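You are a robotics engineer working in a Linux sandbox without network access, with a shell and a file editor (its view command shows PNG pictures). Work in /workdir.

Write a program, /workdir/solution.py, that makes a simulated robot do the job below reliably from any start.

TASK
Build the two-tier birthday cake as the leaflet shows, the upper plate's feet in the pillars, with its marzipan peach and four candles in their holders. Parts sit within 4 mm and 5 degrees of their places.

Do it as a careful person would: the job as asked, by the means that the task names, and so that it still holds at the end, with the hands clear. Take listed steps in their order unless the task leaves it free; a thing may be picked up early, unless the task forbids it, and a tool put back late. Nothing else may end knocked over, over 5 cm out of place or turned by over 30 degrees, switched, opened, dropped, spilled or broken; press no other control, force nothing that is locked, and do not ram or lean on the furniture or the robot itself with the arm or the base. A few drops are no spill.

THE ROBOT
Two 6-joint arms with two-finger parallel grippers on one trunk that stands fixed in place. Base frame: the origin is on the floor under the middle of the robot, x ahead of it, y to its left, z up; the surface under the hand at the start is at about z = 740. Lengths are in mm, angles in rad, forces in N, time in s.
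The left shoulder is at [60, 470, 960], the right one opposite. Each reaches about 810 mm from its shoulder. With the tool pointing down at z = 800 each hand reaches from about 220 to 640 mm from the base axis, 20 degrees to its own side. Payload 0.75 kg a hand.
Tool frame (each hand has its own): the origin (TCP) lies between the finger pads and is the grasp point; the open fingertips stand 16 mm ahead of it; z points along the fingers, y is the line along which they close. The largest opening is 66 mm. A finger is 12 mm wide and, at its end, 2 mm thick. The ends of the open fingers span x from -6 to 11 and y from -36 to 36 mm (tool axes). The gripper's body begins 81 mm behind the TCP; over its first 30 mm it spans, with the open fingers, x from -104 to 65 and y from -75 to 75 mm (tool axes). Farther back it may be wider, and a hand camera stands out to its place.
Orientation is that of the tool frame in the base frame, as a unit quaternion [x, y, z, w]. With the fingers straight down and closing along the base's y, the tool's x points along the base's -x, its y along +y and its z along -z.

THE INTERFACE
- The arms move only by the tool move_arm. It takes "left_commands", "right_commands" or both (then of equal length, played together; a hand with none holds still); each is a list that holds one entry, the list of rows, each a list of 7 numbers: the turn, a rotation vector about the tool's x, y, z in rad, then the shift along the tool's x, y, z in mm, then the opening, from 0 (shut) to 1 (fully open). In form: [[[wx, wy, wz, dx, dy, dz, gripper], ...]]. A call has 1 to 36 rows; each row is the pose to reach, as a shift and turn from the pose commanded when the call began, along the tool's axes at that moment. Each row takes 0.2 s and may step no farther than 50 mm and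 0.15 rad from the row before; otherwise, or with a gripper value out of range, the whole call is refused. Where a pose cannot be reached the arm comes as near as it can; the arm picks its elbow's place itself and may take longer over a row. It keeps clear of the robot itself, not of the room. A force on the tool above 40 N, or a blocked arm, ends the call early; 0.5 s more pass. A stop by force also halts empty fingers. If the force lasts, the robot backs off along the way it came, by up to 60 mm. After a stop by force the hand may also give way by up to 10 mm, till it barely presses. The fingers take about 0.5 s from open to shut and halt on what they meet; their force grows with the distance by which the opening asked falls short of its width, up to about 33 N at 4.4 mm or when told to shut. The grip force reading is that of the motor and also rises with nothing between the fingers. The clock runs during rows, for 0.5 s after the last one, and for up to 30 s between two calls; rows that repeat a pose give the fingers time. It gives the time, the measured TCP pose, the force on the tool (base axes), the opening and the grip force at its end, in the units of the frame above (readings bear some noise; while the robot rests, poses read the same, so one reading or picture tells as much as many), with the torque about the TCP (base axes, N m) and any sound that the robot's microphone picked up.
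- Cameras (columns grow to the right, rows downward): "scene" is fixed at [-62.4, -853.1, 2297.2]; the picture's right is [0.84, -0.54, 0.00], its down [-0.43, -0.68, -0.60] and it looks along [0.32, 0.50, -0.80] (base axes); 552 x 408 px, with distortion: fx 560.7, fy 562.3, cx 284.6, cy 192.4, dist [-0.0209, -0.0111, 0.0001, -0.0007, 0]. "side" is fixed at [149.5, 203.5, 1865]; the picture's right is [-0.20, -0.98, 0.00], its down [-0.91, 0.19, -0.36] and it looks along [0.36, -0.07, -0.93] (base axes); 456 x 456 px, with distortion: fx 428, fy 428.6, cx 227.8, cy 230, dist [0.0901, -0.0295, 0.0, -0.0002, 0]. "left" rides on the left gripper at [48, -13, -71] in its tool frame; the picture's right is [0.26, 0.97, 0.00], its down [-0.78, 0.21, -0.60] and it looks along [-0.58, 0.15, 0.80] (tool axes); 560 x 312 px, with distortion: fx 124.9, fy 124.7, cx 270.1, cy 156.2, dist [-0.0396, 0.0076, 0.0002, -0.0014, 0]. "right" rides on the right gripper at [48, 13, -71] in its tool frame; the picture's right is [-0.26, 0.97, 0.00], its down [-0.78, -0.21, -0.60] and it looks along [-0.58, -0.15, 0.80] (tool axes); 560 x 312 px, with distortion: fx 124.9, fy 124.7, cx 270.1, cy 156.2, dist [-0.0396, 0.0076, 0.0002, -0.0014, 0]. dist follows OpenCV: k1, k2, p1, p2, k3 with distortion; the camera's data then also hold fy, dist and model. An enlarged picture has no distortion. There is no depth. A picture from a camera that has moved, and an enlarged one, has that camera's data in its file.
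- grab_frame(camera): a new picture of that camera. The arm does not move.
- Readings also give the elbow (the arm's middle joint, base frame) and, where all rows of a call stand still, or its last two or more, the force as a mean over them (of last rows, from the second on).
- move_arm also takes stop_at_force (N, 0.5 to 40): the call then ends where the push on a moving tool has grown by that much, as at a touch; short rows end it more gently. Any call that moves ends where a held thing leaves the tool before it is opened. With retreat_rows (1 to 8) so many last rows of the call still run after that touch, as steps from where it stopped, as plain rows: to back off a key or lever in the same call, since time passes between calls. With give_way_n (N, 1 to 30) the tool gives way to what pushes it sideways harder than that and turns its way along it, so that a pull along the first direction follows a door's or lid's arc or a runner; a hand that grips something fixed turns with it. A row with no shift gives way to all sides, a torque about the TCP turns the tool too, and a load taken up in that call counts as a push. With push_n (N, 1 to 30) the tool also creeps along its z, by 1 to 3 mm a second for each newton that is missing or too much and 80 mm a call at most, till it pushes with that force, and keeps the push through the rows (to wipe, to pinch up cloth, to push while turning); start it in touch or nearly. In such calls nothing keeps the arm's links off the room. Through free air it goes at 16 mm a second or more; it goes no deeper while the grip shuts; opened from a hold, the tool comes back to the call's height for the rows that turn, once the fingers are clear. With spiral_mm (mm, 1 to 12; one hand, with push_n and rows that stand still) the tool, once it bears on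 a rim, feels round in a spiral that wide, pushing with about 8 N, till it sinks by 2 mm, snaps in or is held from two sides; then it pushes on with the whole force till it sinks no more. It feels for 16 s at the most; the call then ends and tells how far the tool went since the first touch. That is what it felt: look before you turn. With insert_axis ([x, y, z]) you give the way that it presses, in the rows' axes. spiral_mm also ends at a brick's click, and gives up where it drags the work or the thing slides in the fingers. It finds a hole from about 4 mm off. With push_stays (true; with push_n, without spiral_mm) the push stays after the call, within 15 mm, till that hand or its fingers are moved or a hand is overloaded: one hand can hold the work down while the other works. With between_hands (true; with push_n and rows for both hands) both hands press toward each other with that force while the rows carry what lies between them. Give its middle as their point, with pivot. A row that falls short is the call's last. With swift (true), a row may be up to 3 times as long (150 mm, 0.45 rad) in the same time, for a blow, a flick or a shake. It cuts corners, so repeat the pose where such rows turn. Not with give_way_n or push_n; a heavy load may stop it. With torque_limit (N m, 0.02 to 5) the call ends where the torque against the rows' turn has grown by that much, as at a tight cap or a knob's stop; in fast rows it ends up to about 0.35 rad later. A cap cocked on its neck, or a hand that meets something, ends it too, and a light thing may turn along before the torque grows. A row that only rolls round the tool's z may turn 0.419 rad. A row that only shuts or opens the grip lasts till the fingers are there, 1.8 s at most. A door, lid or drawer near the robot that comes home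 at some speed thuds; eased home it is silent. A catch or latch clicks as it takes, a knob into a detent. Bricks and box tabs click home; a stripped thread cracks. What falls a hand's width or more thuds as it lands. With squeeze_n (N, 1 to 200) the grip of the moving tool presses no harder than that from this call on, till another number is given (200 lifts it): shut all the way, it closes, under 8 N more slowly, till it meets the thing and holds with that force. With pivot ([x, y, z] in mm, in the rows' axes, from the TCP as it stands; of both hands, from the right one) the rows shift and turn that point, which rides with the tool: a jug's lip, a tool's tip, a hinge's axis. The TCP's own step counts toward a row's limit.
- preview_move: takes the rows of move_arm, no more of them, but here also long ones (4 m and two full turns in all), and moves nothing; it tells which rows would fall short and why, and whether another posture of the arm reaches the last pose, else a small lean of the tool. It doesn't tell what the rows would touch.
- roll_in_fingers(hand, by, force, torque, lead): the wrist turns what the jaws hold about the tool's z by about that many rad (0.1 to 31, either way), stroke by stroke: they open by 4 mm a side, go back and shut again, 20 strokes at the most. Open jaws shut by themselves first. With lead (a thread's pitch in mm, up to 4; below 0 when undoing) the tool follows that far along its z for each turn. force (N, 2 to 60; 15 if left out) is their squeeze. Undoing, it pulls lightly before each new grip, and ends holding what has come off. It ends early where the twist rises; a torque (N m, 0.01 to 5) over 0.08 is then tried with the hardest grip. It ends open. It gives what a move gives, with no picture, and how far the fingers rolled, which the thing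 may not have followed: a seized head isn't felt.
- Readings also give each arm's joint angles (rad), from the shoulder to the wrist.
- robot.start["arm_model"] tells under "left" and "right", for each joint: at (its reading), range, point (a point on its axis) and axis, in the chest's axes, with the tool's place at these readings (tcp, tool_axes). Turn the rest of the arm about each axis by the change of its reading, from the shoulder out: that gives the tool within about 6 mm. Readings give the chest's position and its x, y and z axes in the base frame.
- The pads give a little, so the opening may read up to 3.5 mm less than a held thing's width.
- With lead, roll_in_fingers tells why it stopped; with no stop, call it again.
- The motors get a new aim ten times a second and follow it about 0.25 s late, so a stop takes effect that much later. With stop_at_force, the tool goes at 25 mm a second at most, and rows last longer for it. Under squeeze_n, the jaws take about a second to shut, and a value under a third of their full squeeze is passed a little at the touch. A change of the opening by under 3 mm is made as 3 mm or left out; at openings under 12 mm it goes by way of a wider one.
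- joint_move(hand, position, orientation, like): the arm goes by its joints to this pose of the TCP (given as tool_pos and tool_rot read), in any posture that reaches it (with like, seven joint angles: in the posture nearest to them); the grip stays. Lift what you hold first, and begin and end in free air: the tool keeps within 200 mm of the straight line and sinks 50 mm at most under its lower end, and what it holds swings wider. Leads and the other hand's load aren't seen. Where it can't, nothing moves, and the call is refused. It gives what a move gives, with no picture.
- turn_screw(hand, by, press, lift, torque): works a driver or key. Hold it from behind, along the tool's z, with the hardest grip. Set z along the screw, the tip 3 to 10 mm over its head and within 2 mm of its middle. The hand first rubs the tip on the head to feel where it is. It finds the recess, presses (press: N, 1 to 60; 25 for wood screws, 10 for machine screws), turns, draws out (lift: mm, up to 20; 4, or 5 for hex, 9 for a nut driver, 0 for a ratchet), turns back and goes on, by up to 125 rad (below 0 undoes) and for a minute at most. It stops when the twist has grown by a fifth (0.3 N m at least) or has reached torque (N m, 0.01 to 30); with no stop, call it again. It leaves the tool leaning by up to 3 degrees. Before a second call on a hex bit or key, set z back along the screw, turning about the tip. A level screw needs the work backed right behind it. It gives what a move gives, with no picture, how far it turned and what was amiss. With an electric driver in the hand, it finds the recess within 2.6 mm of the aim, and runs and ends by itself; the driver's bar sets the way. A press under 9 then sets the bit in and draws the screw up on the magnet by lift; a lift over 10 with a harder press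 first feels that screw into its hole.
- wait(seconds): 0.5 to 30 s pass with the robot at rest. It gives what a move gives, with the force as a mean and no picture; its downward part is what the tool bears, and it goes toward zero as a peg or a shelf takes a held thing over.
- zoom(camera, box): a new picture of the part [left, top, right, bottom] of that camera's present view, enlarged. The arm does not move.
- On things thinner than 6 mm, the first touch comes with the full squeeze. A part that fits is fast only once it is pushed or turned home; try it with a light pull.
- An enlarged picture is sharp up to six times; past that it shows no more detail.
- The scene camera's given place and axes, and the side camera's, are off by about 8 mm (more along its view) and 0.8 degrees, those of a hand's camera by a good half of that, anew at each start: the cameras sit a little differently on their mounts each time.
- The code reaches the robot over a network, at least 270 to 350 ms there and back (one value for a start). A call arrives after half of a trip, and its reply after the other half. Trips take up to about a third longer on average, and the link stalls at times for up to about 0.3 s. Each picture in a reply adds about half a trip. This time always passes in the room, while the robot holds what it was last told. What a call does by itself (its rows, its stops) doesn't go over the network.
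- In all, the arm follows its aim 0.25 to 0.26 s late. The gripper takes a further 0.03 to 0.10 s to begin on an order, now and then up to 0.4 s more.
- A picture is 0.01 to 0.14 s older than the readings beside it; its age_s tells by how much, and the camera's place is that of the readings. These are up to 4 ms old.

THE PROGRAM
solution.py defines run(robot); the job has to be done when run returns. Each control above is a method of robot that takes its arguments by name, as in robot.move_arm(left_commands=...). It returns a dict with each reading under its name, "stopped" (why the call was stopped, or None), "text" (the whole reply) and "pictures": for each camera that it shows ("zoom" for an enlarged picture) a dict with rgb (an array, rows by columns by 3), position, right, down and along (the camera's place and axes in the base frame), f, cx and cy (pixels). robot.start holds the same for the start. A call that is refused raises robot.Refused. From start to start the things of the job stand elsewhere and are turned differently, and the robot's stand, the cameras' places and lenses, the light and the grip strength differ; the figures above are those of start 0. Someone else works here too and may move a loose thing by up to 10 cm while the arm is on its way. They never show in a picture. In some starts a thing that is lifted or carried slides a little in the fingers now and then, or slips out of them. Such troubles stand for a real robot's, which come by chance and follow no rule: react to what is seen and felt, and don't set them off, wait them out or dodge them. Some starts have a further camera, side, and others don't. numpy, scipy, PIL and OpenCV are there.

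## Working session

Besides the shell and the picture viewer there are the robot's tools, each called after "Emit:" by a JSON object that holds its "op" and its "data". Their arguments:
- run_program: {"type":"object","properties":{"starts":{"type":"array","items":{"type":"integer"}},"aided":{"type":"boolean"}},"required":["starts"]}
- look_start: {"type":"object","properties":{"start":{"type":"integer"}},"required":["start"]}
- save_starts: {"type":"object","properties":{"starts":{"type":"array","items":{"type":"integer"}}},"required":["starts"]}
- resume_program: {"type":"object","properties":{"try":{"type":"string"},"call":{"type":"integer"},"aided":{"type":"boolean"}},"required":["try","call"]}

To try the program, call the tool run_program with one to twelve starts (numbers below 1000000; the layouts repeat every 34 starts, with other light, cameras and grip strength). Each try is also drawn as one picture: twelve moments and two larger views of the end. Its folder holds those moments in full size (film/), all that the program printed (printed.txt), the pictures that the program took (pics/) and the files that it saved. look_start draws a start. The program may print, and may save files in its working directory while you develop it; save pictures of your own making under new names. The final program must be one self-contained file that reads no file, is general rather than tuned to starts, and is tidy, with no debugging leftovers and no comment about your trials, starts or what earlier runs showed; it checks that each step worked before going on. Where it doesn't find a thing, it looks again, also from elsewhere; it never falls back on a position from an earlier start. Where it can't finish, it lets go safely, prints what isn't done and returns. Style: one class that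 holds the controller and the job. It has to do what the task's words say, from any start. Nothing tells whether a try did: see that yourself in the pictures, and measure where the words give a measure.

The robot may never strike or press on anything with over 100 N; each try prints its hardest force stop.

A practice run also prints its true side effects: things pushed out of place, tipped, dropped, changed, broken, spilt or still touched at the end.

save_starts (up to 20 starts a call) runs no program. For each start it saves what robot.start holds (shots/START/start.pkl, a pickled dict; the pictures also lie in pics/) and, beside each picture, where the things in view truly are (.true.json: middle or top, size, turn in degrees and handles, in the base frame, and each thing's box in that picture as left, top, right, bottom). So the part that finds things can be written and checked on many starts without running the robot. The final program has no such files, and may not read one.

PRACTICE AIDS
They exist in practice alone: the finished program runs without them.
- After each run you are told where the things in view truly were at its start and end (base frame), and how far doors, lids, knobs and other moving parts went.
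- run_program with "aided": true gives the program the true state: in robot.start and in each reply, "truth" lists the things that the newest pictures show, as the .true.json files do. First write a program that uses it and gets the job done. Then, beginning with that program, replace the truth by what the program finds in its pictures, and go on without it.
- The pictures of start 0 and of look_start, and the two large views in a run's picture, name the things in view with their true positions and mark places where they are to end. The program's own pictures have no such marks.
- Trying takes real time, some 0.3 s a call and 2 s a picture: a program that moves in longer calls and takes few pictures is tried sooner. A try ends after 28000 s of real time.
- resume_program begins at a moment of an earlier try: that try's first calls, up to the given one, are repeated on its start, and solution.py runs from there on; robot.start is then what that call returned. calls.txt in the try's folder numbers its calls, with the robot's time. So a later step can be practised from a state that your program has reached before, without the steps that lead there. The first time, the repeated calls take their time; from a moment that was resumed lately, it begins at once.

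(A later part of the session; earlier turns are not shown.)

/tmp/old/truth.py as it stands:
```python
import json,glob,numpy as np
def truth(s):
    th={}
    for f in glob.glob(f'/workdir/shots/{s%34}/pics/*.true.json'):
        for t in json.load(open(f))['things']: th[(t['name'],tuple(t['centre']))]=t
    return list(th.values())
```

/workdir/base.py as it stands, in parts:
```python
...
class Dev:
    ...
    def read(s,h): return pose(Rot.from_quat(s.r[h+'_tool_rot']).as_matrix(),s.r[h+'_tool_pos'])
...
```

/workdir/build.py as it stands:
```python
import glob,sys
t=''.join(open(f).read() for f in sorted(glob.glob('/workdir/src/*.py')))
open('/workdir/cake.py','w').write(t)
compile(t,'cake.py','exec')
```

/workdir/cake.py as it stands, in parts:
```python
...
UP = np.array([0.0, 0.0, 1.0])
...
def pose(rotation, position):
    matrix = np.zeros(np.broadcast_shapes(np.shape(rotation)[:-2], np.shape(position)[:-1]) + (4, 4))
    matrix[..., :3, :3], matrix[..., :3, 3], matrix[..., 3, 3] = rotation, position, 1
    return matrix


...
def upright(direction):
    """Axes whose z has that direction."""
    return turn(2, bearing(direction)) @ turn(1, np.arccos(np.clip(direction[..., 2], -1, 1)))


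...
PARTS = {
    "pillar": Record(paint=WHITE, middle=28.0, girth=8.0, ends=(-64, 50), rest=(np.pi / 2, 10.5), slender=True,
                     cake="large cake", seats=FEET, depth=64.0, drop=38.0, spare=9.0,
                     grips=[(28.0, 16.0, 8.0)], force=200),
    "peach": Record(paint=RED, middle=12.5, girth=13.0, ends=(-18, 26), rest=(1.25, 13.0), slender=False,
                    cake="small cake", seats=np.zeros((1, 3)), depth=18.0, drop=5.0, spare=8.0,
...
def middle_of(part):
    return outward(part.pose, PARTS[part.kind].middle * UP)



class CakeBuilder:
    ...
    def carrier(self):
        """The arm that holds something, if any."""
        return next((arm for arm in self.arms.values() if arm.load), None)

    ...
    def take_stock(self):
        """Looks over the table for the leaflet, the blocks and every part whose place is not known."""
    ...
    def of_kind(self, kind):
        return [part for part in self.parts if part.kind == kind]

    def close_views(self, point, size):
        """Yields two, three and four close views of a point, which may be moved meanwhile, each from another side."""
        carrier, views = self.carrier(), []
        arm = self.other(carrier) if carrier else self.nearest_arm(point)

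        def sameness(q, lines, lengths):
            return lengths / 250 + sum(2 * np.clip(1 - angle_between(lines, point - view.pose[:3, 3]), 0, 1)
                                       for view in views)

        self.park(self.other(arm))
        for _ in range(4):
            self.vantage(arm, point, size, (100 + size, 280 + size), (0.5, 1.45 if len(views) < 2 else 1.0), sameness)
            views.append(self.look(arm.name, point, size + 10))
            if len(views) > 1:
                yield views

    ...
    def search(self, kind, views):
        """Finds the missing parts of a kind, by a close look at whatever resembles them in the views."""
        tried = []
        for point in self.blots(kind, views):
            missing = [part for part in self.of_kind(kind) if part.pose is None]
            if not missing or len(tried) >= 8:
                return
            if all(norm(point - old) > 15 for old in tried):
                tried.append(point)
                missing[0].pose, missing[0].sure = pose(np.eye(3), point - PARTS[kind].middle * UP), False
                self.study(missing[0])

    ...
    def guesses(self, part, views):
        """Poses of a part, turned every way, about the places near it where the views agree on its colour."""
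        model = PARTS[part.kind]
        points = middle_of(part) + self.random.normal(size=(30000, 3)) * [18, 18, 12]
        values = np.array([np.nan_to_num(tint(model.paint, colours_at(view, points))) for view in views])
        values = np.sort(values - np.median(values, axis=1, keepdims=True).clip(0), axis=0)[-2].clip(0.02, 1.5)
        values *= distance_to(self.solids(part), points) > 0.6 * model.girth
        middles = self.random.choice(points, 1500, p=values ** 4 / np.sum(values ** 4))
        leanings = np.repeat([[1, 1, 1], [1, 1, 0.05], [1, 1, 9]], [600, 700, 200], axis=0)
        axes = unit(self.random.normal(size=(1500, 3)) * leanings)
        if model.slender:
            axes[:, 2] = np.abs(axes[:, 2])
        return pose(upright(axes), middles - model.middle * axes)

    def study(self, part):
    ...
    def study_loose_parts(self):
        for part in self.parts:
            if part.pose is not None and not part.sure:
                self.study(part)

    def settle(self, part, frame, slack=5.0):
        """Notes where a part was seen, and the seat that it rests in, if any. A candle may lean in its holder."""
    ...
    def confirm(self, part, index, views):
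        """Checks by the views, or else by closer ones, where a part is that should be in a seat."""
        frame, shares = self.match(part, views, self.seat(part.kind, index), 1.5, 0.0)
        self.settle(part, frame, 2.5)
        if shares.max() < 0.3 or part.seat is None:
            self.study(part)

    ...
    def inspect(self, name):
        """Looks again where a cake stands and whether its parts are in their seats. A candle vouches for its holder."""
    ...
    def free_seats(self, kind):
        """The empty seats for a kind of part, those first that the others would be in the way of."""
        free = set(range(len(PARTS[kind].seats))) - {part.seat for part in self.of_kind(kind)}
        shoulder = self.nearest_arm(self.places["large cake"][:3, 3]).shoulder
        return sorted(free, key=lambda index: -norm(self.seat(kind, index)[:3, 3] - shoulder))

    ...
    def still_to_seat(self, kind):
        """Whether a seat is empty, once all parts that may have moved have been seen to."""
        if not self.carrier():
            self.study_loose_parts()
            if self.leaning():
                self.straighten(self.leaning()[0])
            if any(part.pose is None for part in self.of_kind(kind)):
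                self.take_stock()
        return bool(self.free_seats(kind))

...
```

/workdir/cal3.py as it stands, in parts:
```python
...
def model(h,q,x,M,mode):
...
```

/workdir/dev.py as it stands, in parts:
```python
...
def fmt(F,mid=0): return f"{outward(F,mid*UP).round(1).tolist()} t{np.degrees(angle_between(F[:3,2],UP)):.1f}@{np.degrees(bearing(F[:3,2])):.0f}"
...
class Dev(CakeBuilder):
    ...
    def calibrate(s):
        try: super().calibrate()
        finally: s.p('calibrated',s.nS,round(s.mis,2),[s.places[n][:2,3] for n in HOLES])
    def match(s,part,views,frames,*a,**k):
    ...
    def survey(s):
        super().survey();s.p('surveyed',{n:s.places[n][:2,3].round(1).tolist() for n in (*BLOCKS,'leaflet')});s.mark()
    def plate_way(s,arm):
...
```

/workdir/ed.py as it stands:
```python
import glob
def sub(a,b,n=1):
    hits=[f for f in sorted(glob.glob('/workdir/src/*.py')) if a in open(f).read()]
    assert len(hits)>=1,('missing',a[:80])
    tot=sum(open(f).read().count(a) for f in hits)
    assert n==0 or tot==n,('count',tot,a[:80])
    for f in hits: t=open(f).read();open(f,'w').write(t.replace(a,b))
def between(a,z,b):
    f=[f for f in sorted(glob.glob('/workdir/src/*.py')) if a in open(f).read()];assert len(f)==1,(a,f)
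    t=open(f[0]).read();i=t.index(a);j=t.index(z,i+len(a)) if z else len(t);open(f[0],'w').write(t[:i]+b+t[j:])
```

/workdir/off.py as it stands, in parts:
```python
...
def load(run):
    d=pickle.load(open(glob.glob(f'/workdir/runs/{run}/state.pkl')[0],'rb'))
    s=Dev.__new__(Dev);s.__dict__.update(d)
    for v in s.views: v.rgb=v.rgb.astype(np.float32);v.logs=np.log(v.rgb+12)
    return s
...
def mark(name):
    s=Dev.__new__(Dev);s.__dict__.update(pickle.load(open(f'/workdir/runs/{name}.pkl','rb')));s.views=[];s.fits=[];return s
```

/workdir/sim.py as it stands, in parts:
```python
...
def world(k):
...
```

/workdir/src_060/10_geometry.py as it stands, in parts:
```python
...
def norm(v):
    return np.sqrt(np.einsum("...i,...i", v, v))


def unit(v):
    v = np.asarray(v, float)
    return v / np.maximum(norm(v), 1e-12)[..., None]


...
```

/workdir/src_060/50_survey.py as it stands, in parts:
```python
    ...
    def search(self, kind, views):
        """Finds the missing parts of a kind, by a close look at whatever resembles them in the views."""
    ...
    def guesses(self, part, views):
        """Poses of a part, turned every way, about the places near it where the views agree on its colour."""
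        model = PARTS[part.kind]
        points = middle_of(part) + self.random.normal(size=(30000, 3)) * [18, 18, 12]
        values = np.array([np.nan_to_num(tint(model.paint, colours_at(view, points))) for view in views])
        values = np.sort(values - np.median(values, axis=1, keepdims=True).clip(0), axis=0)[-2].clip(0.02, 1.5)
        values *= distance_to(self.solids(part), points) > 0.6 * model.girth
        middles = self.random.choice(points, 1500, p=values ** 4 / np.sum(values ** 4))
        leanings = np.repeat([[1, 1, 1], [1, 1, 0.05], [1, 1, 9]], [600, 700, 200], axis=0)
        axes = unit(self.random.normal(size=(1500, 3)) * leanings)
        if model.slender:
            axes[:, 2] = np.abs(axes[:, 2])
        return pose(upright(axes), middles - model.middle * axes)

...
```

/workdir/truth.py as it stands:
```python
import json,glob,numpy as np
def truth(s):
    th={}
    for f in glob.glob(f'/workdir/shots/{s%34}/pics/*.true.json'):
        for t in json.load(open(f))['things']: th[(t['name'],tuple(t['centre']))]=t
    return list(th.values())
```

Emit:
{"op": "resume_program", "data": {"try": "060_start132", "call": 415, "aided": true}}

```text
start 132: the program ran to its end; ended at 548 s after 2 calls; force stops 0; side effects: none; picture: runs/062_start132/film.png
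truly, at the start (base frame, mm): cake pillar middle [416.0, 248.0, 803.0], turned -69.0 degrees; cake pillar middle [434.0, 201.0, 803.0], turned -69.0 degrees; cake pillar middle [463.0, 266.0, 803.0], turned -69.0 degrees; cake pillar middle [481.0, 219.0, 803.0], turned -69.0 degrees; small cake middle [617.0, 359.0, 804.0], turned -92.0 degrees; candle holder middle [467.0, -424.0, 748.0], turned -29.0 degrees; birthday candle middle [525.0, -153.0, 776.0], turned -89.0 degrees; candle holder middle [501.0, -393.0, 748.0], turned -16.0 degrees; birthday candle middle [526.0, -198.0, 776.0], turned -89.0 degrees; candle holder middle [398.0, -336.0, 748.0], turned -70.0 degrees; birthday candle middle [527.0, -243.0, 776.0], turned -89.0 degrees; candle holder middle [438.0, -329.0, 747.0], turned -87.0 degrees; birthday candle middle [528.0, -288.0, 776.0], turned -89.0 degrees; marzipan peach middle [623.0, -55.0, 749.0], turned 88.0 degrees; pillar block middle [448.0, 234.0, 760.0], turned -69.0 degrees; large cake middle [529.0, 30.0, 781.0], turned -90.0 degrees
truly, at the end (base frame, mm): cake pillar middle [486.0, -12.0, 815.0], turned -15.0 degrees; cake pillar middle [432.0, 202.0, 803.0], turned -68.0 degrees; cake pillar middle [572.0, -12.0, 815.0], turned 0.0 degrees; cake pillar middle [572.0, 72.0, 815.0], turned -35.0 degrees; small cake middle [617.0, 359.0, 804.0], turned -92.0 degrees; candle holder middle [467.0, -424.0, 748.0], turned -29.0 degrees; birthday candle middle [525.0, -153.0, 776.0], turned -89.0 degrees; candle holder middle [501.0, -393.0, 748.0], turned -16.0 degrees; birthday candle middle [526.0, -198.0, 776.0], turned -89.0 degrees; candle holder middle [398.0, -336.0, 748.0], turned -70.0 degrees; birthday candle middle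 [527.0, -243.0, 776.0], turned -89.0 degrees; candle holder middle [438.0, -329.0, 747.0], turned -87.0 degrees; birthday candle middle [528.0, -288.0, 776.0], turned -89.0 degrees; marzipan peach middle [623.0, -55.0, 749.0], turned 88.0 degrees; large cake middle [529.0, 30.0, 781.0], turned -90.0 degrees; candle block middle [502.0, -241.0, 753.0], turned -89.0 degrees
{'time': 547.0, 'stopped': None, 'left_finger_gap': 37.6, 'left_grip_force': 0.1, 'left_tool_pos': [478.7, -8.1, 892.8]}
{'name': 'cake pillar', 'centre': [486.0, -12.0, 815.0], 'size': [21.0, 21.0, 114.0], 'yaw': -15.0, 'tilt': 0, 'foot_top_z': [758.
```

```bash
cd /workdir; cp cake.py solution.py; grep -c "cannot follow the line" runs/0[456]*/log.txt | grep -v ":0"; python3 - <<'E'
from ed import *
sub('depth=64.0, drop=38.0, spare=9.0,','depth=64.0, drop=38.0, spare=22.0,')
sub('''        for part in self.parts:
            for index in self.free_seats(part.kind) if PARTS[part.kind].cake == name else ():
                seat = self.seat(part.kind, index)
                if part.pose is None and not self.carrier():
''','''        for part in self.parts:
            for index in self.free_seats(part.kind) if PARTS[part.kind].cake == name else ():
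                seat = self.seat(part.kind, index)
                if any(part is lost for lost in self.missing(part.kind)):
''')
sub('''    def close_views(self''','''    def missing(self, kind):
        """The parts of a kind that are neither in a known place nor in a hand."""
        held = [arm.load.part for arm in self.arms.values() if arm.load and arm.load.kind == kind]
        return [part for part in self.of_kind(kind) if part.pose is None and not any(part is load for load in held)]

    def close_views(self''')
sub('''            missing = [part for part in self.of_kind(kind) if part.pose is None]
''','''            missing = self.missing(kind)
''')
sub('''            if any(part.pose is None for part in self.of_kind(kind)):
                self.take_stock()
''','''            if self.missing(kind):
                self.take_stock()
            if self.missing(kind):
                self.inspect(PARTS[kind].cake)
''')
sub('''        """Poses of a part, turned every way, about the places near it where the views agree on its colour."""
''','''        """Poses of a part, turned every way, about the places near it where the views agree on its colour, and some
        as if it stuck part way in a seat."""
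''')
sub('''        return pose(upright(axes), middles - model.middle * axes)
''','''        middles[-100:] = middle_of(part) + self.random.uniform(0, model.depth, (100, 1)) * axes[-100:]
        return pose(upright(axes), middles - model.middle * axes)
''')
E
python3 build.py; sed -n 60,127p src/25_outline.py
cat > t8.py <<'E'
from off import *
d=pickle.load(open('runs/060_start132/state.pkl','rb'));V=d['views'][86:94];del d
pickle.dump(V,open('v132.pkl','wb'))
E
python3 t8.py; cat > t8.py <<'E'
from off import *
V=pickle.load(open('v132.pkl','rb'))
for v in V: v.rgb=v.rgb.astype(np.float32);v.logs=np.log(v.rgb+12)
for seed in range(5):
    s=mark('060_start132/m442');s.random=np.random.default_rng(seed)
    p=s.missing('pillar')[0]
    s.close_views=lambda *a:(V[2:k] for k in (4,5,6))
    s.confirm(p,2,V[:2]);print('=>',p.pose is not None and fmt(p.pose),p.seat)
E
python3 t8.py
```

```text
runs/043_start62/log.txt:1
runs/045_start46/log.txt:10
runs/045_start50/log.txt:8
runs/045_start56/log.txt:10
runs/045_start60/log.txt:10
runs/046_start61/log.txt:1
runs/060_start132/log.txt:1
    if paint in (PALE, DARK):
        return np.tanh(step[..., 2] / (0.3 if paint == PALE else -0.25)).clip(-0.3)
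    return tint(paint, inner).clip(0, 1) - tint(paint, outer).clip(0, 1)


def agreement(shape, view, frames, width, excused=0.0):
    """For each pose, the share of the outline that the view shows within that width. What lies outside of the picture
    does not count, up to the excused share."""
    eye = np.einsum("nji,nj->ni", frames[:, :3, :3], view.pose[:3, 3] - frames[:, :3, 3])
    sight_line = unit(shape[:, :3] - eye[:, None])
    away, steep = unit(sight_line * [1, 1, 0]), sight_line[..., 2:]
    level = np.sqrt(1 - steep ** 2)
    aside, upward = away[..., [1, 0, 2]] * [-1, 1, 0], level * UP - steep * away
    radius, ball, paints = shape[:, 3:4], shape[:, 5:6] > 0, shape[:, 9]
    cos, sin = np.cos(shape[:, 4:5]), np.sin(shape[:, 4:5])
    points = shape[:, :3] + radius * (cos * aside + sin * np.where(ball, upward, -np.sign(steep) * away))
    normals = np.where(radius > 0, np.where(ball, 1, np.abs(steep) + 1e-3) * cos * aside + sin * upward, shape[:, 6:9])
    weights = np.where((np.abs(sin) < 1e-6) & (radius > 0), level, norm(normals)[..., None])[..., 0]
    normals = unit(normals)
    depth = np.where(radius > 0, np.minimum(width, 0.8 * radius), width)
    inner, outer = colours_at(view, outward(frames, np.array([points - depth * normals, points + width * normals])))
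    count = len(shape) * (1 - np.minimum(np.isnan(inner[..., 0]).mean(axis=1), excused))
    return sum(np.nansum(weights[:, own] * contrast(paint, inner[:, own], outer[:, own]), axis=1)
               for paint in set(paints) for own in [paints == paint]) / count


def varied(frames, changes, pivot):
    """The poses, each shifted and turned by its change; the turn is about the point at the pivot's height."""
    axes = (Rotation.from_rotvec(changes[:, 3:]) * Rotation.from_matrix(frames[:, :3, :3])).as_matrix()
    return pose(axes, frames[:, :3, 3] + changes[:, :3] + pivot * (frames[:, :3, 2] - axes[:, :, 2]))


def fit_outline(shape, views, frames, spread, pivot=0.0, finest=0.5, keep_range=False, doubt=lambda frames: 0):
    """The pose, bred from the given ones, in which the outline agrees best with the views; and how well with each.
    A third of each brood varies freely, a third by differences of good poses and a third along a line of sight."""
    random = np.random.default_rng(len(views))
    frames = np.reshape(frames, (-1, 4, 4))
    for scale in np.geomspace(1, 0.015, 18):
        if len(frames) < 100:
            count = int(60 + 170 * scale)
            parents, better, worse = (random.choice(frames[:len(frames) // part + 1], (3, count)) for part in (1, 2, 1))
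            parents[1] = better[1] @ np.linalg.inv(worse[1]) @ parents[1]
            changes = random.normal(size=(3, count, 6)) * random.uniform(0.3, 1.3, (3, count, 1))
            changes *= np.reshape([scale, scale / 4, np.sqrt(scale)], (3, 1, 1))
            lines = unit(outward(frames[0], pivot * UP) - random.choice([view.pose[:3, 3] for view in views], count))
            changes[2] = np.c_[lines, np.cross(lines, frames[0, :3, 2])] * np.repeat(changes[2, :, :2], 3, axis=1)
            if keep_range:
                changes[..., :3] -= (changes[..., :3] @ lines[0])[..., None] * lines[0]
            frames = np.concatenate([frames, varied(parents.reshape(-1, 4, 4), changes.reshape(-1, 6) * spread, pivot)])
        widths = [max(0.7 * scale * spread[0], finest, 1.5 / scale_at(view, frames[0, :3, 3])) for view in views]
        shares = sum(agreement(shape, view, frames, width) for view, width in zip(views, widths))
        frames = frames[np.argsort(doubt(frames) - shares)[:int(15 + 25 * scale)]]
    return frames[0], np.ravel([agreement(shape, view, frames[:1], width, 0.5) for view, width in zip(views, widths)])


def triangulate(shape, views, frame, ends, pivot):
    """Refines the pose of a thing with ends at these heights in each view by itself, since two cameras never agree
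    quite, and joins what they see across the thing. Returns the pose and the share of the outline in each view."""
    ends = np.outer(ends, UP)
    terms, values, shares = [0.1 * np.eye(3)], [np.zeros((3, 2))], []
    for view in views:
        seen, share = fit_outline(shape, [view], frame, [1.2] * 3 + [0.05] * 3, pivot, keep_range=True)
        terms.append(sight_axes(view, frame[:3, 3]) * [[1.0], [0.3]] * np.clip(4 * share[0] - 0.4, 0, 1))
        values.append(terms[-1] @ (outward(seen, ends) - outward(frame, ends)).T)
        shares.append(share[0])
    low, high = outward(frame, ends) + np.linalg.lstsq(np.vstack(terms), np.vstack(values), rcond=None)[0].T
    axes = swing(frame[:3, 2], unit(high - low)) @ frame[:3, :3]
    return pose(axes, low - axes @ ends[0]), np.array(shares)
#0 v0  f0 confirm pillar [487.9, -16.5, 850.1] t8.1@-144 [0.28 0.3 ] d [ 0.9 -1.3  0.1]
#0 v0  f1 study pillar [485.1, -11.4, 848.7] t12.3@160 [0.34 0.34] d [-2.8  5.1 -1.4]
#0 v0  f2 study pillar [479.3, -55.7, 830.0] t83.4@-64 [0.37 0.28] d [-0.1  0.2 -0.1]
#0 v0  f3 study pillar [484.7, -12.9, 850.7] t13.4@137 [0.3  0.33 0.24] d [-3.2  3.6  0.6]
#0 v0  f4 study pillar [478.5, -53.4, 825.7] t89.6@-63 [0.36 0.26 0.31] d [ 0. -0. -0.]
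#0 v0  f5 study pillar [483.5, -9.9, 853.2] t33.3@100 [0.43 0.39 0.17 0.48] d [-4.4  6.6  3.1]
#0 v0  f6 study pillar [492.8, 2.0, 909.9] t8.2@25 [0.18 0.39 0.28 0.47] d [-0.1  0.2 -0. ]
=> False None
#0 v0  f0 confirm pillar [487.9, -16.5, 850.1] t8.1@-144 [0.28 0.3 ] d [ 0.9 -1.3  0.1]
#0 v0  f1 study pillar [485.1, -11.4, 848.7] t12.3@160 [0.34 0.34] d [-2.8  5.1 -1.4]
#0 v0  f2 study pillar [479.2, -56.9, 834.2] t80.2@-64 [0.35 0.27] d [-0.1  0.   0. ]
#0 v0  f3 study pillar [484.7, -12.9, 850.7] t13.4@137 [0.3  0.33 0.24] d [-3.2  3.6  0.6]
#0 v0  f4 study pillar [477.8, -57.0, 832.6] t81.4@-65 [0.36 0.23 0.28] d [-0.  -0.   0.1]
#0 v0  f5 study pillar [483.5, -9.9, 853.2] t33.3@100 [0.43 0.39 0.17 0.48] d [-4.4  6.6  3.1]
#0 v0  f6 study pillar [480.7, 24.0, 893.9] t28.8@98 [0.69 0.67 0.45 0.71] d [-0.4  0.1 -0.7]
=> [482.7, 10.7, 869.4] t28.8@98 None
#0 v0  f0 confirm pillar [487.9, -16.5, 850.1] t8.1@-144 [0.28 0.3 ] d [ 0.9 -1.3  0.1]
#0 v0  f1 study pillar [485.1, -11.4, 848.7] t12.3@160 [0.34 0.34] d [-2.8  5.1 -1.4]
#0 v0  f2 study pillar [479.2, -55.6, 830.0] t83.5@-64 [0.37 0.28] d [-0.1  0.1 -0.1]
#0 v0  f3 study pillar [484.7, -12.9, 850.7] t13.4@137 [0.3  0.33 0.24] d [-3.2  3.6  0.6]
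#0 v0  f4 study pillar [480.9, 24.0, 894.3] t28.7@97 [0.7  0.68 0.45] d [-1.   1.6 -1.2]
=> [482.6, 10.6, 869.8] t28.7@97 None
#0 v0  f0 confirm pillar [487.9, -16.5, 850.1] t8.1@-144 [0.28 0.3 ] d [ 0.9 -1.3  0.1]
#0 v0  f1 study pillar [485.1, -11.4, 848.7] t12.3@160 [0.34 0.34] d [-2.8  5.1 -1.4]
#0 v0  f2 study pillar [479.0, -55.5, 830.0] t84.3@-63 [0.37 0.27] d [-0.3  0.3 -0.1]
#0 v0  f3 study pillar [484.7, -12.9, 850.7] t13.4@137 [0.3  0.33 0.24] d [-3.2  3.6  0.6]
#0 v0  f4 study pillar [478.5, -53.4, 825.7] t89.5@-63 [0.36 0.26 0.31] d [-0.9  1.4  1.6]
#0 v0  f5 study pillar [483.5, -9.9, 853.2] t33.3@100 [0.43 0.39 0.17 0.48] d [-4.4  6.6  3.1]
#0 v0  f6 study pillar [480.7, 23.9, 893.9] t28.9@98 [0.69 0.67 0.45 0.71] d [-0.  -0.1  0. ]
=> [482.5, 10.5, 869.4] t28.9@98 None
#0 v0  f0 confirm pillar [487.9, -16.5, 850.1] t8.1@-144 [0.28 0.3 ] d [ 0.9 -1.3  0.1]
#0 v0  f1 study pillar [485.1, -11.4, 848.7] t12.3@160 [0.34 0.34] d [-2.8  5.1 -1.4]
#0 v0  f2 study pillar [480.7, 23.9, 894.2] t28.8@98 [0.71 0.67] d [ 0.3 -1.1 -3.6]
=> [482.4, 10.5, 869.7] t28.8@98 None
```

```bash
cd /workdir; python3 - <<'E'
from ed import *
sub('''        middles[-100:] = middle_of(part) + self.random.uniform(0, model.depth, (100, 1)) * axes[-100:]
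        return pose(upright(axes), middles - model.middle * axes)
''','''        stuck = middle_of(part) - model.middle * UP + self.random.uniform(0, model.depth, (500, 1)) * axes[1500:]
        return pose(upright(axes), np.vstack([middles - model.middle * axes[:1500], stuck]))
''')
sub('''        leanings = np.repeat([[1, 1, 1], [1, 1, 0.05], [1, 1, 9]], [600, 700, 200], axis=0)
        axes = unit(self.random.normal(size=(1500, 3)) * leanings)
''','''        leanings = np.repeat([[1, 1, 1], [1, 1, 0.05], [1, 1, 9], [1, 1, 6]], [600, 700, 200, 500], axis=0)
        axes = unit(self.random.normal(size=leanings.shape) * leanings)
''')
E
python3 build.py; sed -i 's/range(5)/range(10)/' t8.py; python3 t8.py | grep -B1 "=>" | grep -v "^--"
```

```text
#0 v0  f2 study pillar [481.0, 24.2, 893.9] t29.1@97 [0.71 0.68] d [ 0.2 -0.   0.1]
=> [482.7, 10.7, 869.5] t29.1@97 None
#0 v0  f4 study pillar [480.5, 24.1, 894.1] t28.9@98 [0.69 0.68 0.45] d [-0.4  0.1 -0.1]
=> [482.5, 10.7, 869.6] t28.9@98 None
#0 v0  f2 study pillar [480.9, 23.1, 895.2] t27.4@98 [0.67 0.66] d [-1.9  4.6 -7.5]
=> [482.7, 10.3, 870.3] t27.4@98 None
#0 v0  f2 study pillar [481.1, 24.3, 893.9] t29.2@97 [0.71 0.68] d [-0.   0.1 -0. ]
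=> [482.7, 10.7, 869.4] t29.2@97 None
#0 v0  f2 study pillar [481.1, 24.2, 893.9] t29.1@97 [0.71 0.68] d [ 0.  -0.1 -0. ]
=> [482.7, 10.7, 869.4] t29.1@97 None
#0 v0  f4 study pillar [480.5, 24.1, 894.1] t29.0@98 [0.69 0.66 0.45] d [-0.1  0.1 -0. ]
=> [482.4, 10.6, 869.6] t29.0@98 None
#0 v0  f2 study pillar [481.0, 24.2, 893.9] t29.2@97 [0.7  0.68] d [ 0.1  0.2 -0.1]
=> [482.7, 10.7, 869.4] t29.2@97 None
#0 v0  f2 study pillar [481.0, 24.1, 893.9] t29.1@97 [0.7  0.68] d [-0.1 -0.1  0. ]
=> [482.6, 10.6, 869.5] t29.1@97 None
#0 v0  f2 study pillar [481.0, 24.1, 893.9] t29.1@97 [0.71 0.68] d [-0.2 -0.1  0.1]
=> [482.6, 10.6, 869.5] t29.1@97 None
#0 v0  f2 study pillar [481.0, 24.1, 893.9] t29.1@97 [0.7  0.68] d [ 0.1  0.1 -0.1]
=> [482.7, 10.6, 869.5] t29.1@97 None
```

```bash
cd /workdir; for k in 140 141 142 143 144; do echo == $k; grep -n "LEAN" runs/060_start$k/log.txt | head -1 >/dev/null; awk '/LEAN/{f=1} f' runs/060_start$k/log.txt | grep "LEAN\|STRAIGHTEN\|after\|confirm candle\|study candle\|SETBACK\|release" | sed 's/ v[0-9]* / /; s/  */ /g' | cut -c1-120; done | head -120
```

```text
== 140
#1147 LEAN [ 0.58 -0.81 0. ]
#1157 f76 confirm candle [566.1, 75.4, 959.0] t0.8@-0 [0.69 0.57] d [ 1.1 -0.1 -3.3]
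#1216 release [534.2, 44.3, 922.9] t0.2@-58
#1216 LEAN [0.93 0.36 0. ]
#1226 f81 confirm candle [534.7, 43.8, 958.8] t0.4@-91 [0.75 0.81] d [ 0.2 -0.7 -3.4]
#1281 release [534.6, 105.6, 923.9] t0.2@28
#1281 LEAN [-0.06 -1. 0. ]
#1291 f86 confirm candle [534.9, 106.1, 960.0] t1.2@-30 [0.72 0.71] d [-0.1 0.1 -2.2]
#1341 release [502.8, 75.8, 924.3] t0.1@-31
#1341 LEAN [-0.66 -0.75 0. ]
#1351 f90 confirm candle [500.3, 72.7, 961.9] t5.7@-122 [0.8 0.88] d [-3.4 -3.1 -0.3]
#1351 STRAIGHTEN 2 [-3.35 -3.06 39.68]
#1369 release [503.5, 75.5, 923.1] t0.1@-126
#1387 f92 confirm candle [534.5, 106.1, 961.1] t0.0@0 [0.39 0.51] d [-0.1 -0.3 -0.8]
#1387 f93 confirm candle [533.1, 44.1, 960.9] t0.0@0 [0.5 0.42] d [-0.1 -0.3 -0.9]
#1387 f94 confirm candle [564.6, 75.4, 961.3] t0.0@0 [0.48 0.55] d [-0.3 0.6 -0.5]
#1387 f97 confirm candle [503.3, 75.6, 960.5] t0.0@0 [0.4 0.42] d [ 0.4 -0.5 -1.3]
#1387 after 2 [ 0.37 -0.47 38.73]
#1395 f98 confirm candle [503.8, 75.9, 961.3] t0.0@0 [0.19 0.54] d [ 0.8 0.3 -0.2]
#1395 f99 confirm candle [534.8, 105.6, 960.7] t0.0@0 [0.22 0.5 ] d [ 0.3 -0.6 -0.8]
#1395 f100 confirm candle [534.0, 43.7, 960.6] t0.0@0 [0.22 0.57] d [ 0.6 -0.4 -0.9]
#1395 f101 confirm candle [564.0, 75.5, 960.1] t0.0@0 [0.25 0.55] d [-1. 0.9 -1.4]
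== 141
#1138 LEAN [-0.37 -0.93 0. ]
#1148 f66 confirm candle [557.3, 180.4, 956.0] t0.7@-9 [0.67 0.67] d [-0.7 -0.6 -6.1]
#1160 f67 study candle [557.4, 180.4, 961.3] t2.0@-3 [0.58 0.37] d [0.1 0. 5.3]
#1160 f68 study candle [558.0, 179.3, 961.3] t3.3@97 [0.55 0.36] d [ 0.3 -0.9 -1.1]
#1164 f69 study candle [557.4, 180.3, 961.7] t1.5@-27 [0.57 0.37 0.48] d [ 0.1 -0. 5.7]
#1164 f70 study candle [557.5, 180.5, 962.0] t1.6@-69 [0.49 0.38 0.48] d [-0.1 0.2 0. ]
#1211 release [526.3, 150.4, 923.0] t0.1@-84
#1211 LEAN [-0.62 -0.78 0. ]
#1221 f74 confirm candle [526.1, 150.4, 959.5] t0.4@-83 [0.65 0.73] d [-0.9 0.7 -2.6]
#1279 release [525.4, 211.0, 925.1] t0.1@-25
#1279 LEAN [-0.73 0.69 0. ]
#1289 f78 confirm candle [525.4, 211.0, 961.0] t0.3@-63 [0.77 0.73] d [-0.2 0. -1.2]
#1321 release [303.0, -0.3, 749.7] t90.0@0
#1334 f80 study candle [343.3, 2.2, 743.3] t89.7@2 [0.78 0.68] d [ 0.3 2.5 -6.4]
#1334 f81 study candle [343.3, 2.3, 743.3] t89.8@3 [0.78 0.68] d [-0. 0. -0.]
#1388 release [493.3, 180.1, 923.9] t0.1@41
#1388 LEAN [-0.98 -0.17 0. ]
#1398 f85 confirm candle [490.4, 178.9, 960.7] t6.6@-156 [0.73 0.67] d [-3.8 -1.3 -1.4]
#1398 STRAIGHTEN 2 [-3.78 -1.31 38.59]
#1418 release [494.7, 180.2, 923.5] t0.4@153
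#1430 f87 confirm candle [525.3, 210.8, 961.2] t0.0@0 [0.52 0.28] d [-0.4 -0.3 -1.2]
#1430 f88 confirm candle [520.8, 145.6, 960.9] t0.0@0 [0.36 0.47] d [-4.6 -3.5 -1.5]
#1430 f89 confirm candle [556.5, 179.7, 962.0] t0.0@0 [0.52 0.31] d [ 0. -0.2 -0.4]
#1430 f92 confirm candle [494.7, 180.4, 961.5] t0.0@0 [0.41 0.42] d [ 0.2 0.2 -0.9]
#1430 after 2 [ 0.23 0.15 39.1 ]
#1437 f93 confirm candle [494.2, 179.5, 962.7] t0.0@0 [0.16 0.59] d [-0.3 -0.4 0. ]
#1437 f94 confirm candle [524.1, 209.8, 962.5] t0.0@0 [0.2 0.64] d [-1.5 -1.1 -0.2]
#1437 f95 confirm candle [522.0, 146.0, 963.4] t0.0@0 [0.25 0.64] d [-3.4 -2.9 0.7]
#1437 f96 confirm candle [556.2, 179.1, 961.3] t0.0@0 [0.27 0.65] d [-0.3 -0.7 -1.4]
#1448 f98 confirm candle [495.1, 180.6, 961.9] t0.0@0 [0.22 0.59] d [ 0.8 0.5 -0.2]
#1448 f99 confirm candle [524.3, 209.6, 962.2] t0.0@0 [0.16 0.65] d [-1. -1.5 0.1]
#1448 f100 confirm candle [521.6, 146.7, 961.2] t0.0@0 [0.28 0.56] d [-3.7 -2.4 -0.9]
#1448 f101 confirm candle [555.4, 179.2, 961.7] t0.0@0 [0.18 0.63] d [-0.9 -0.9 -0.4]
#1448 STRAIGHTEN 3 [-3.65 -2.43 39.1 ]
#1461 release [525.7, 148.7, 922.4] t0.0@-173
#1475 f104 confirm candle [494.4, 179.7, 962.4] t0.0@0 [0.17 0.7 ] d [-0.3 -0.6 0.2]
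#1475 f105 confirm candle [524.9, 210.0, 961.8] t0.0@0 [0.23 0.67] d [-0.8 -1.2 -0.3]
#1475 f106 confirm candle [557.4, 178.5, 959.7] t0.0@0 [0.24 0.59] d [ 0.6 -1.7 -2.5]
#1475 f109 confirm candle [525.1, 147.9, 961.9] t0.0@0 [0.1 0.7] d [-0.6 -1.3 -0.3]
#1475 after 3 [-0.61 -1.29 39.71]
#1482 f110 confirm candle [494.5, 179.8, 961.8] t0.0@0 [0.2 0.72] d [ 0.3 -0.2 -0.7]
#1482 f111 confirm candle [525.0, 210.1, 961.4] t0.0@0 [0.28 0.67] d [-0.1 -1. -1.1]
#1482 f112 confirm candle [525.9, 149.0, 961.8] t0.0@0 [0.12 0.66] d [ 0.6 -0.1 -0.6]
#1482 f113 confirm candle [556.5, 179.8, 960.2] t0.0@0 [0.32 0.55] d [ 0.3 -0.4 -2.2]
== 142
#1114 LEAN [ 0.04 -1. 0. ]
#1124 f68 confirm candle [610.8, 25.2, 962.2] t4.1@-73 [0.64 0.69] d [ 0.9 -2.5 0.2]
#1124 STRAIGHTEN 3 [ 0.94 -2.49 40.2 ]
#1145 release [610.1, 28.2, 921.7] t0.2@30
#1158 f75 confirm candle [609.5, 27.7, 960.7] t0.0@0 [0.31 0.6 ] d [-0.4 0.4 -2.2]
#1158 after 3 [-0.4 0.36 37.75]
#1215 release [579.4, -3.5, 925.3] t0.2@114
#1215 LEAN [-0.65 0.76 0. ]
#1225 f79 confirm candle [576.9, -0.6, 955.3] t5.8@151 [0.64 0.8 ] d [-1.8 2.2 -7.6]
#1234 f80 study candle [576.6, -1.4, 960.9] t8.1@146 [0.62 0.42] d [-0.3 -0.8 5.6]
#1234 f81 study candle [575.8, -0.9, 961.3] t4.5@153 [0.53 0.4 ] d [-0. 0. -0.1]
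#1238 f82 study candle [575.8, -1.2, 961.8] t6.3@135 [0.63 0.39 0.62] d [-1. -0.7 6.5]
#1238 f83 study candle [575.9, -1.2, 961.7] t6.3@136 [0.59 0.36 0.57] d [-0.4 -0.3 -0.7]
#1238 STRAIGHTEN 2 [-2.88 1.55 38.84]
#1258 release [579.7, -2.4, 923.9] t0.2@-160
#1272 f85 confirm candle [609.7, 28.0, 961.9] t0.0@0 [0.28 0.73] d [-1. 0.1 -0.6]
#1272 f90 confirm candle [579.7, -3.1, 962.5] t0.0@0 [0.22 0.69] d [ 0.3 -0.3 0. ]
#1272 after 2 [ 0.31 -0.31 40.01]
#1326 release [579.7, 58.3, 923.9] t0.4@-21
#1326 LEAN [ 0.96 -0.27 0. ]
#1336 f94 confirm candle [579.9, 59.2, 960.9] t1.1@-15 [0.71 0.68] d [ 0.3 0.4 -1.6]
#1383 release [548.0, 29.1, 922.8] t0.6@41
#1383 LEAN [-1. 0.03 0. ]
#1393 f98 confirm candle [544.6, 29.8, 958.7] t5.4@173 [0.68 0.84] d [-4.6 0.8 -3.8]
#1393 STRAIGHTEN 1 [-4.61 0.85 36.2 ]
#1413 release [549.2, 28.9, 922.1] t0.3@30
#1425 f100 confirm candle [580.1, 58.6, 961.7] t0.0@0 [0.21 0.62] d [ 0.5 -0.1 -0.4]
#1425 f101 confirm candle [579.5, -3.1, 961.7] t0.0@0 [0.34 0.62] d [ 0.5 0.2 -0.5]
#1425 f102 confirm candle [610.0, 27.3, 960.4] t0.0@0 [0.34 0.64] d [-0.3 -0. -1.8]
#1425 f105 confirm candle [548.6, 29.3, 962.0] t0.0@0 [0.22 0.56] d [ 0.3 1.3 -0.2]
#1425 after 1 [ 0.29 1.27 39.79]
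#1433 f106 confirm candle [548.4, 30.4, 962.4] t0.0@0 [0.26 0.63] d [-0.3 2.2 0.7]
#1433 f107 confirm candle [579.0, 59.7, 962.3] t0.0@0 [0.29 0.67] d [-1.3 1.1 0.6]
#1433 f108 confirm candle [579.3, -3.1, 961.6] t0.0@0 [0.38 0.57] d [ 0.3 0.3 -0.1]
#1433 f109 confirm candle [609.4, 27.4, 961.6] t0.0@0 [0.38 0.66] d [-1.3 0.4 -0.1]
== 143
#1190 FAKE LEAN
#1190 STRAIGHTEN 0 [ 1.69 2.48 40. ]
#1206 release [584.1, -2.3, 921.5] t0.2@132
#1224 f73 confirm candle [615.3, 28.5, 960.2] t0.0@0 [0.4 0.6] d [ 0.3 -0.4 -1.4]
#1224 f78 confirm candle [583.8, -1.8, 961.2] t0.0@0 [0.38 0.59] d [ 0.1 0.1 -0.5]
#1224 after 0 [ 0.09 0.09 39.52]
#1274 release [583.1, 59.3, 922.6] t0.3@83
#1281 f82 confirm candle [583.8, 60.0, 959.7] t1.0@18 [0.69 0.88] d [ 0.5 0.1 -2. ]
#1334 release [553.2, 28.2, 924.0] t0.3@118
#1341 f86 confirm candle [552.8, 28.5, 960.3] t1.1@-169 [0.72 0.78] d [ 0. -0.8 -1.3]
#1341 FAKE LEAN
#1341 STRAIGHTEN 3 [ 2.54 1.59 40. ]
#1356 release [553.0, 29.0, 922.4] t0.1@-157
#1375 f88 confirm candle [584.6, 59.5, 961.0] t0.0@0 [0.49 0.55] d [ 0. -0.4 -0.5]
#1375 f89 confirm candle [583.7, -2.0, 960.6] t0.0@0 [0.55 0.71] d [-0.1 0.1 -0.8]
```

```bash
cd /workdir; cat sim.py | head -30; cat > t9.py <<'E'
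from sim import *
import glob,re
for f in sorted(glob.glob('runs/0[456]*/log.txt')):
    k=int(f.split('start')[1].split('/')[0]);P,T=world(k%34);L=open(f).read().split('\n')
    c=[l for l in L if 'calibrated' in l]
    if not c: continue
    n=[np.array(x.replace(',',' ').split(),float) for x in re.findall(r'array\(\[([^\]]*)\]',c[-1])]
    if len(n)<2: continue
    off=n[0]-P['large cake'][:2,3];out=[]
    if norm(off)>15: out.append(('large',off.round()))
    if norm(n[1]-P['small cake'][:2,3])>18: out.append(('small',(n[1]-P['small cake'][:2,3]).round()))
    for l in L:
        if 'surveyed' in l:
            d=eval(l.split('surveyed')[1])
            for b in BLOCKS:
                e=np.array(d[b])-P[b][:2,3]
                if norm(e)>18: out.append((b,e.round()))
    seen=set();rel=[]
    for i,l in enumerate(L):
        if ' release [' in l: rel.append(np.array(eval(re.search(r'\[[^\]]*\]',l)[0]))[:2])
        m=re.search(r'PICK (holder|peach) \w+ (\[[^\]]*\])',l)
        if m:
            p=np.array(eval(m[2]))[:2];nm={'holder':'candle holder','peach':'marzipan peach'}[m[1]]
            e=min([norm(p-np.array(t['centre'][:2])) for t in T if t['name']==nm]+[norm(p-r)-15 for r in rel])
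            if e>28: out.append((m[1],l.split()[0],round(e)))
    if out: print(f.split('/')[1],k%34,out)
E
python3 t9.py; grep -h -B2 -A0 "does not lie as it did" runs/05[0-9]*/log.txt runs/060*/log.txt | grep "pick " | cut -c1-120
```

```text
from off import *
from truth import truth
def world(k):
    T=truth(k);P={'table':pose(np.eye(3),[0,0,740]),'stand':pose(np.eye(3),[0,0,740])}
    g=lambda n:[t for t in T if t['name']==n]
    for n,z in (('large cake',822),('small cake',833),('pillar block',780),('candle block',766)):
        if g(n): t=g(n)[0];P[n]=pose(turn(2,R(t['yaw'])),[*t['centre'][:2],z])
    if 'pillar block' not in P: P['pillar block']=pose(turn(2,R(g('cake pillar')[0]['yaw'])),[*np.mean([t['centre'][:2] for t in g('cake pillar')],0),780])
    if 'candle block' not in P:
        C=g('birthday candle');A=turn(2,R(C[0]['yaw']));P['candle block']=pose(A,np.r_[np.mean([t['centre'][:2] for t in C],0),766]+A@[20.5,-25,0])
    P.setdefault('large cake',pose(turn(2,R(-90)),[529,80,822] if k!=26 else [579,30,822]));P.setdefault('small cake',pose(np.eye(3),[580,450,833]))
    P['room']=pose(np.eye(3),P['large cake'][:3,3])
    return P,T
041_start52 18 [('large', array([ 56., -54.]))]
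042_start38 4 [('holder', '#810', 82)]
044_start47 13 [('holder', '#990', 44)]
045_start64 30 [('peach', '#647', 35)]
046_start65 31 [('large', array([ 8., 51.]))]
050_start73 5 [('holder', '#863', 80)]
050_start75 7 [('holder', '#681', 57)]
051_start100 32 [('large', array([ 2., 49.]))]
051_start82 14 [('holder', '#1066', 70)]
051_start91 23 [('large', array([  3., -50.]))]
051_start95 27 [('holder', '#930', 58)]
052_start104 2 [('large', array([ -6., -51.]))]
053_start104 2 [('large', array([ -6., -51.])), ('holder', '#997', 56)]
053_start110 8 [('holder', '#763', 73), ('holder', '#1064', 118)]
059_start129 27 [('holder', '#2144', 45)]
059_start130 28 [('holder', '#1041', 33)]
059_start132 30 [('peach', '#644', 30), ('holder', '#1100', 70)]
059_start133 31 [('large', array([ 8., 51.]))]
059_start134 32 [('large', array([ 2., 49.]))]
059_start136 0 [('holder', '#1113', 84)]
059_start137 1 [('holder', '#1066', 61)]
059_start138 2 [('large', array([ -6., -50.])), ('holder', '#987', 81)]
060_start147 11 [('holder', '#872', 31)]
#653 v114  f40 pick holder [586.9, -421.5, 749.5] t90.4@41 [0.] d [0.1 0.1 0.1]
#1530 v222  f140 pick candle [600.1, -238.6, 760.5] t175.1@-81 [0.35] d [-0.4 -2.9 -3.5]
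#1625 v232  f155 pick candle [335.3, -41.5, 742.0] t90.8@-75 [0.04] d [ 2.2 -0.2 -0.7]
#839 v134  f55 pick holder [408.2, -271.8, 748.3] t89.3@-98 [0.] d [-0.5 -0.2 -0.2]
#911 v149  f56 pick holder [303.7, -2.6, 746.9] t89.5@138 [0.] d [ 1.  -1.  -0.1]
#2114 v403  f325 pick holder [275.0, -0.7, 746.7] t89.7@138 [0.] d [ 0.3 -0.1  0.2]
#1314 v196  f81 pick candle [348.8, 15.1, 742.1] t90.3@142 [0.05] d [0.3 4.6 0.3]
#972 v148  f60 pick holder [259.6, -15.5, 747.0] t90.7@137 [0.01] d [ 0.5 -1.1 -0.1]
#792 v132  f46 pick holder [562.3, -370.7, 748.8] t89.6@-11 [0.] d [ 0.6 -0.2  0.2]
#1984 v372  f269 pick pillar [322.6, -24.8, 750.2] t89.4@54 [0.05] d [ 1.5 -0.8  0.2]
```

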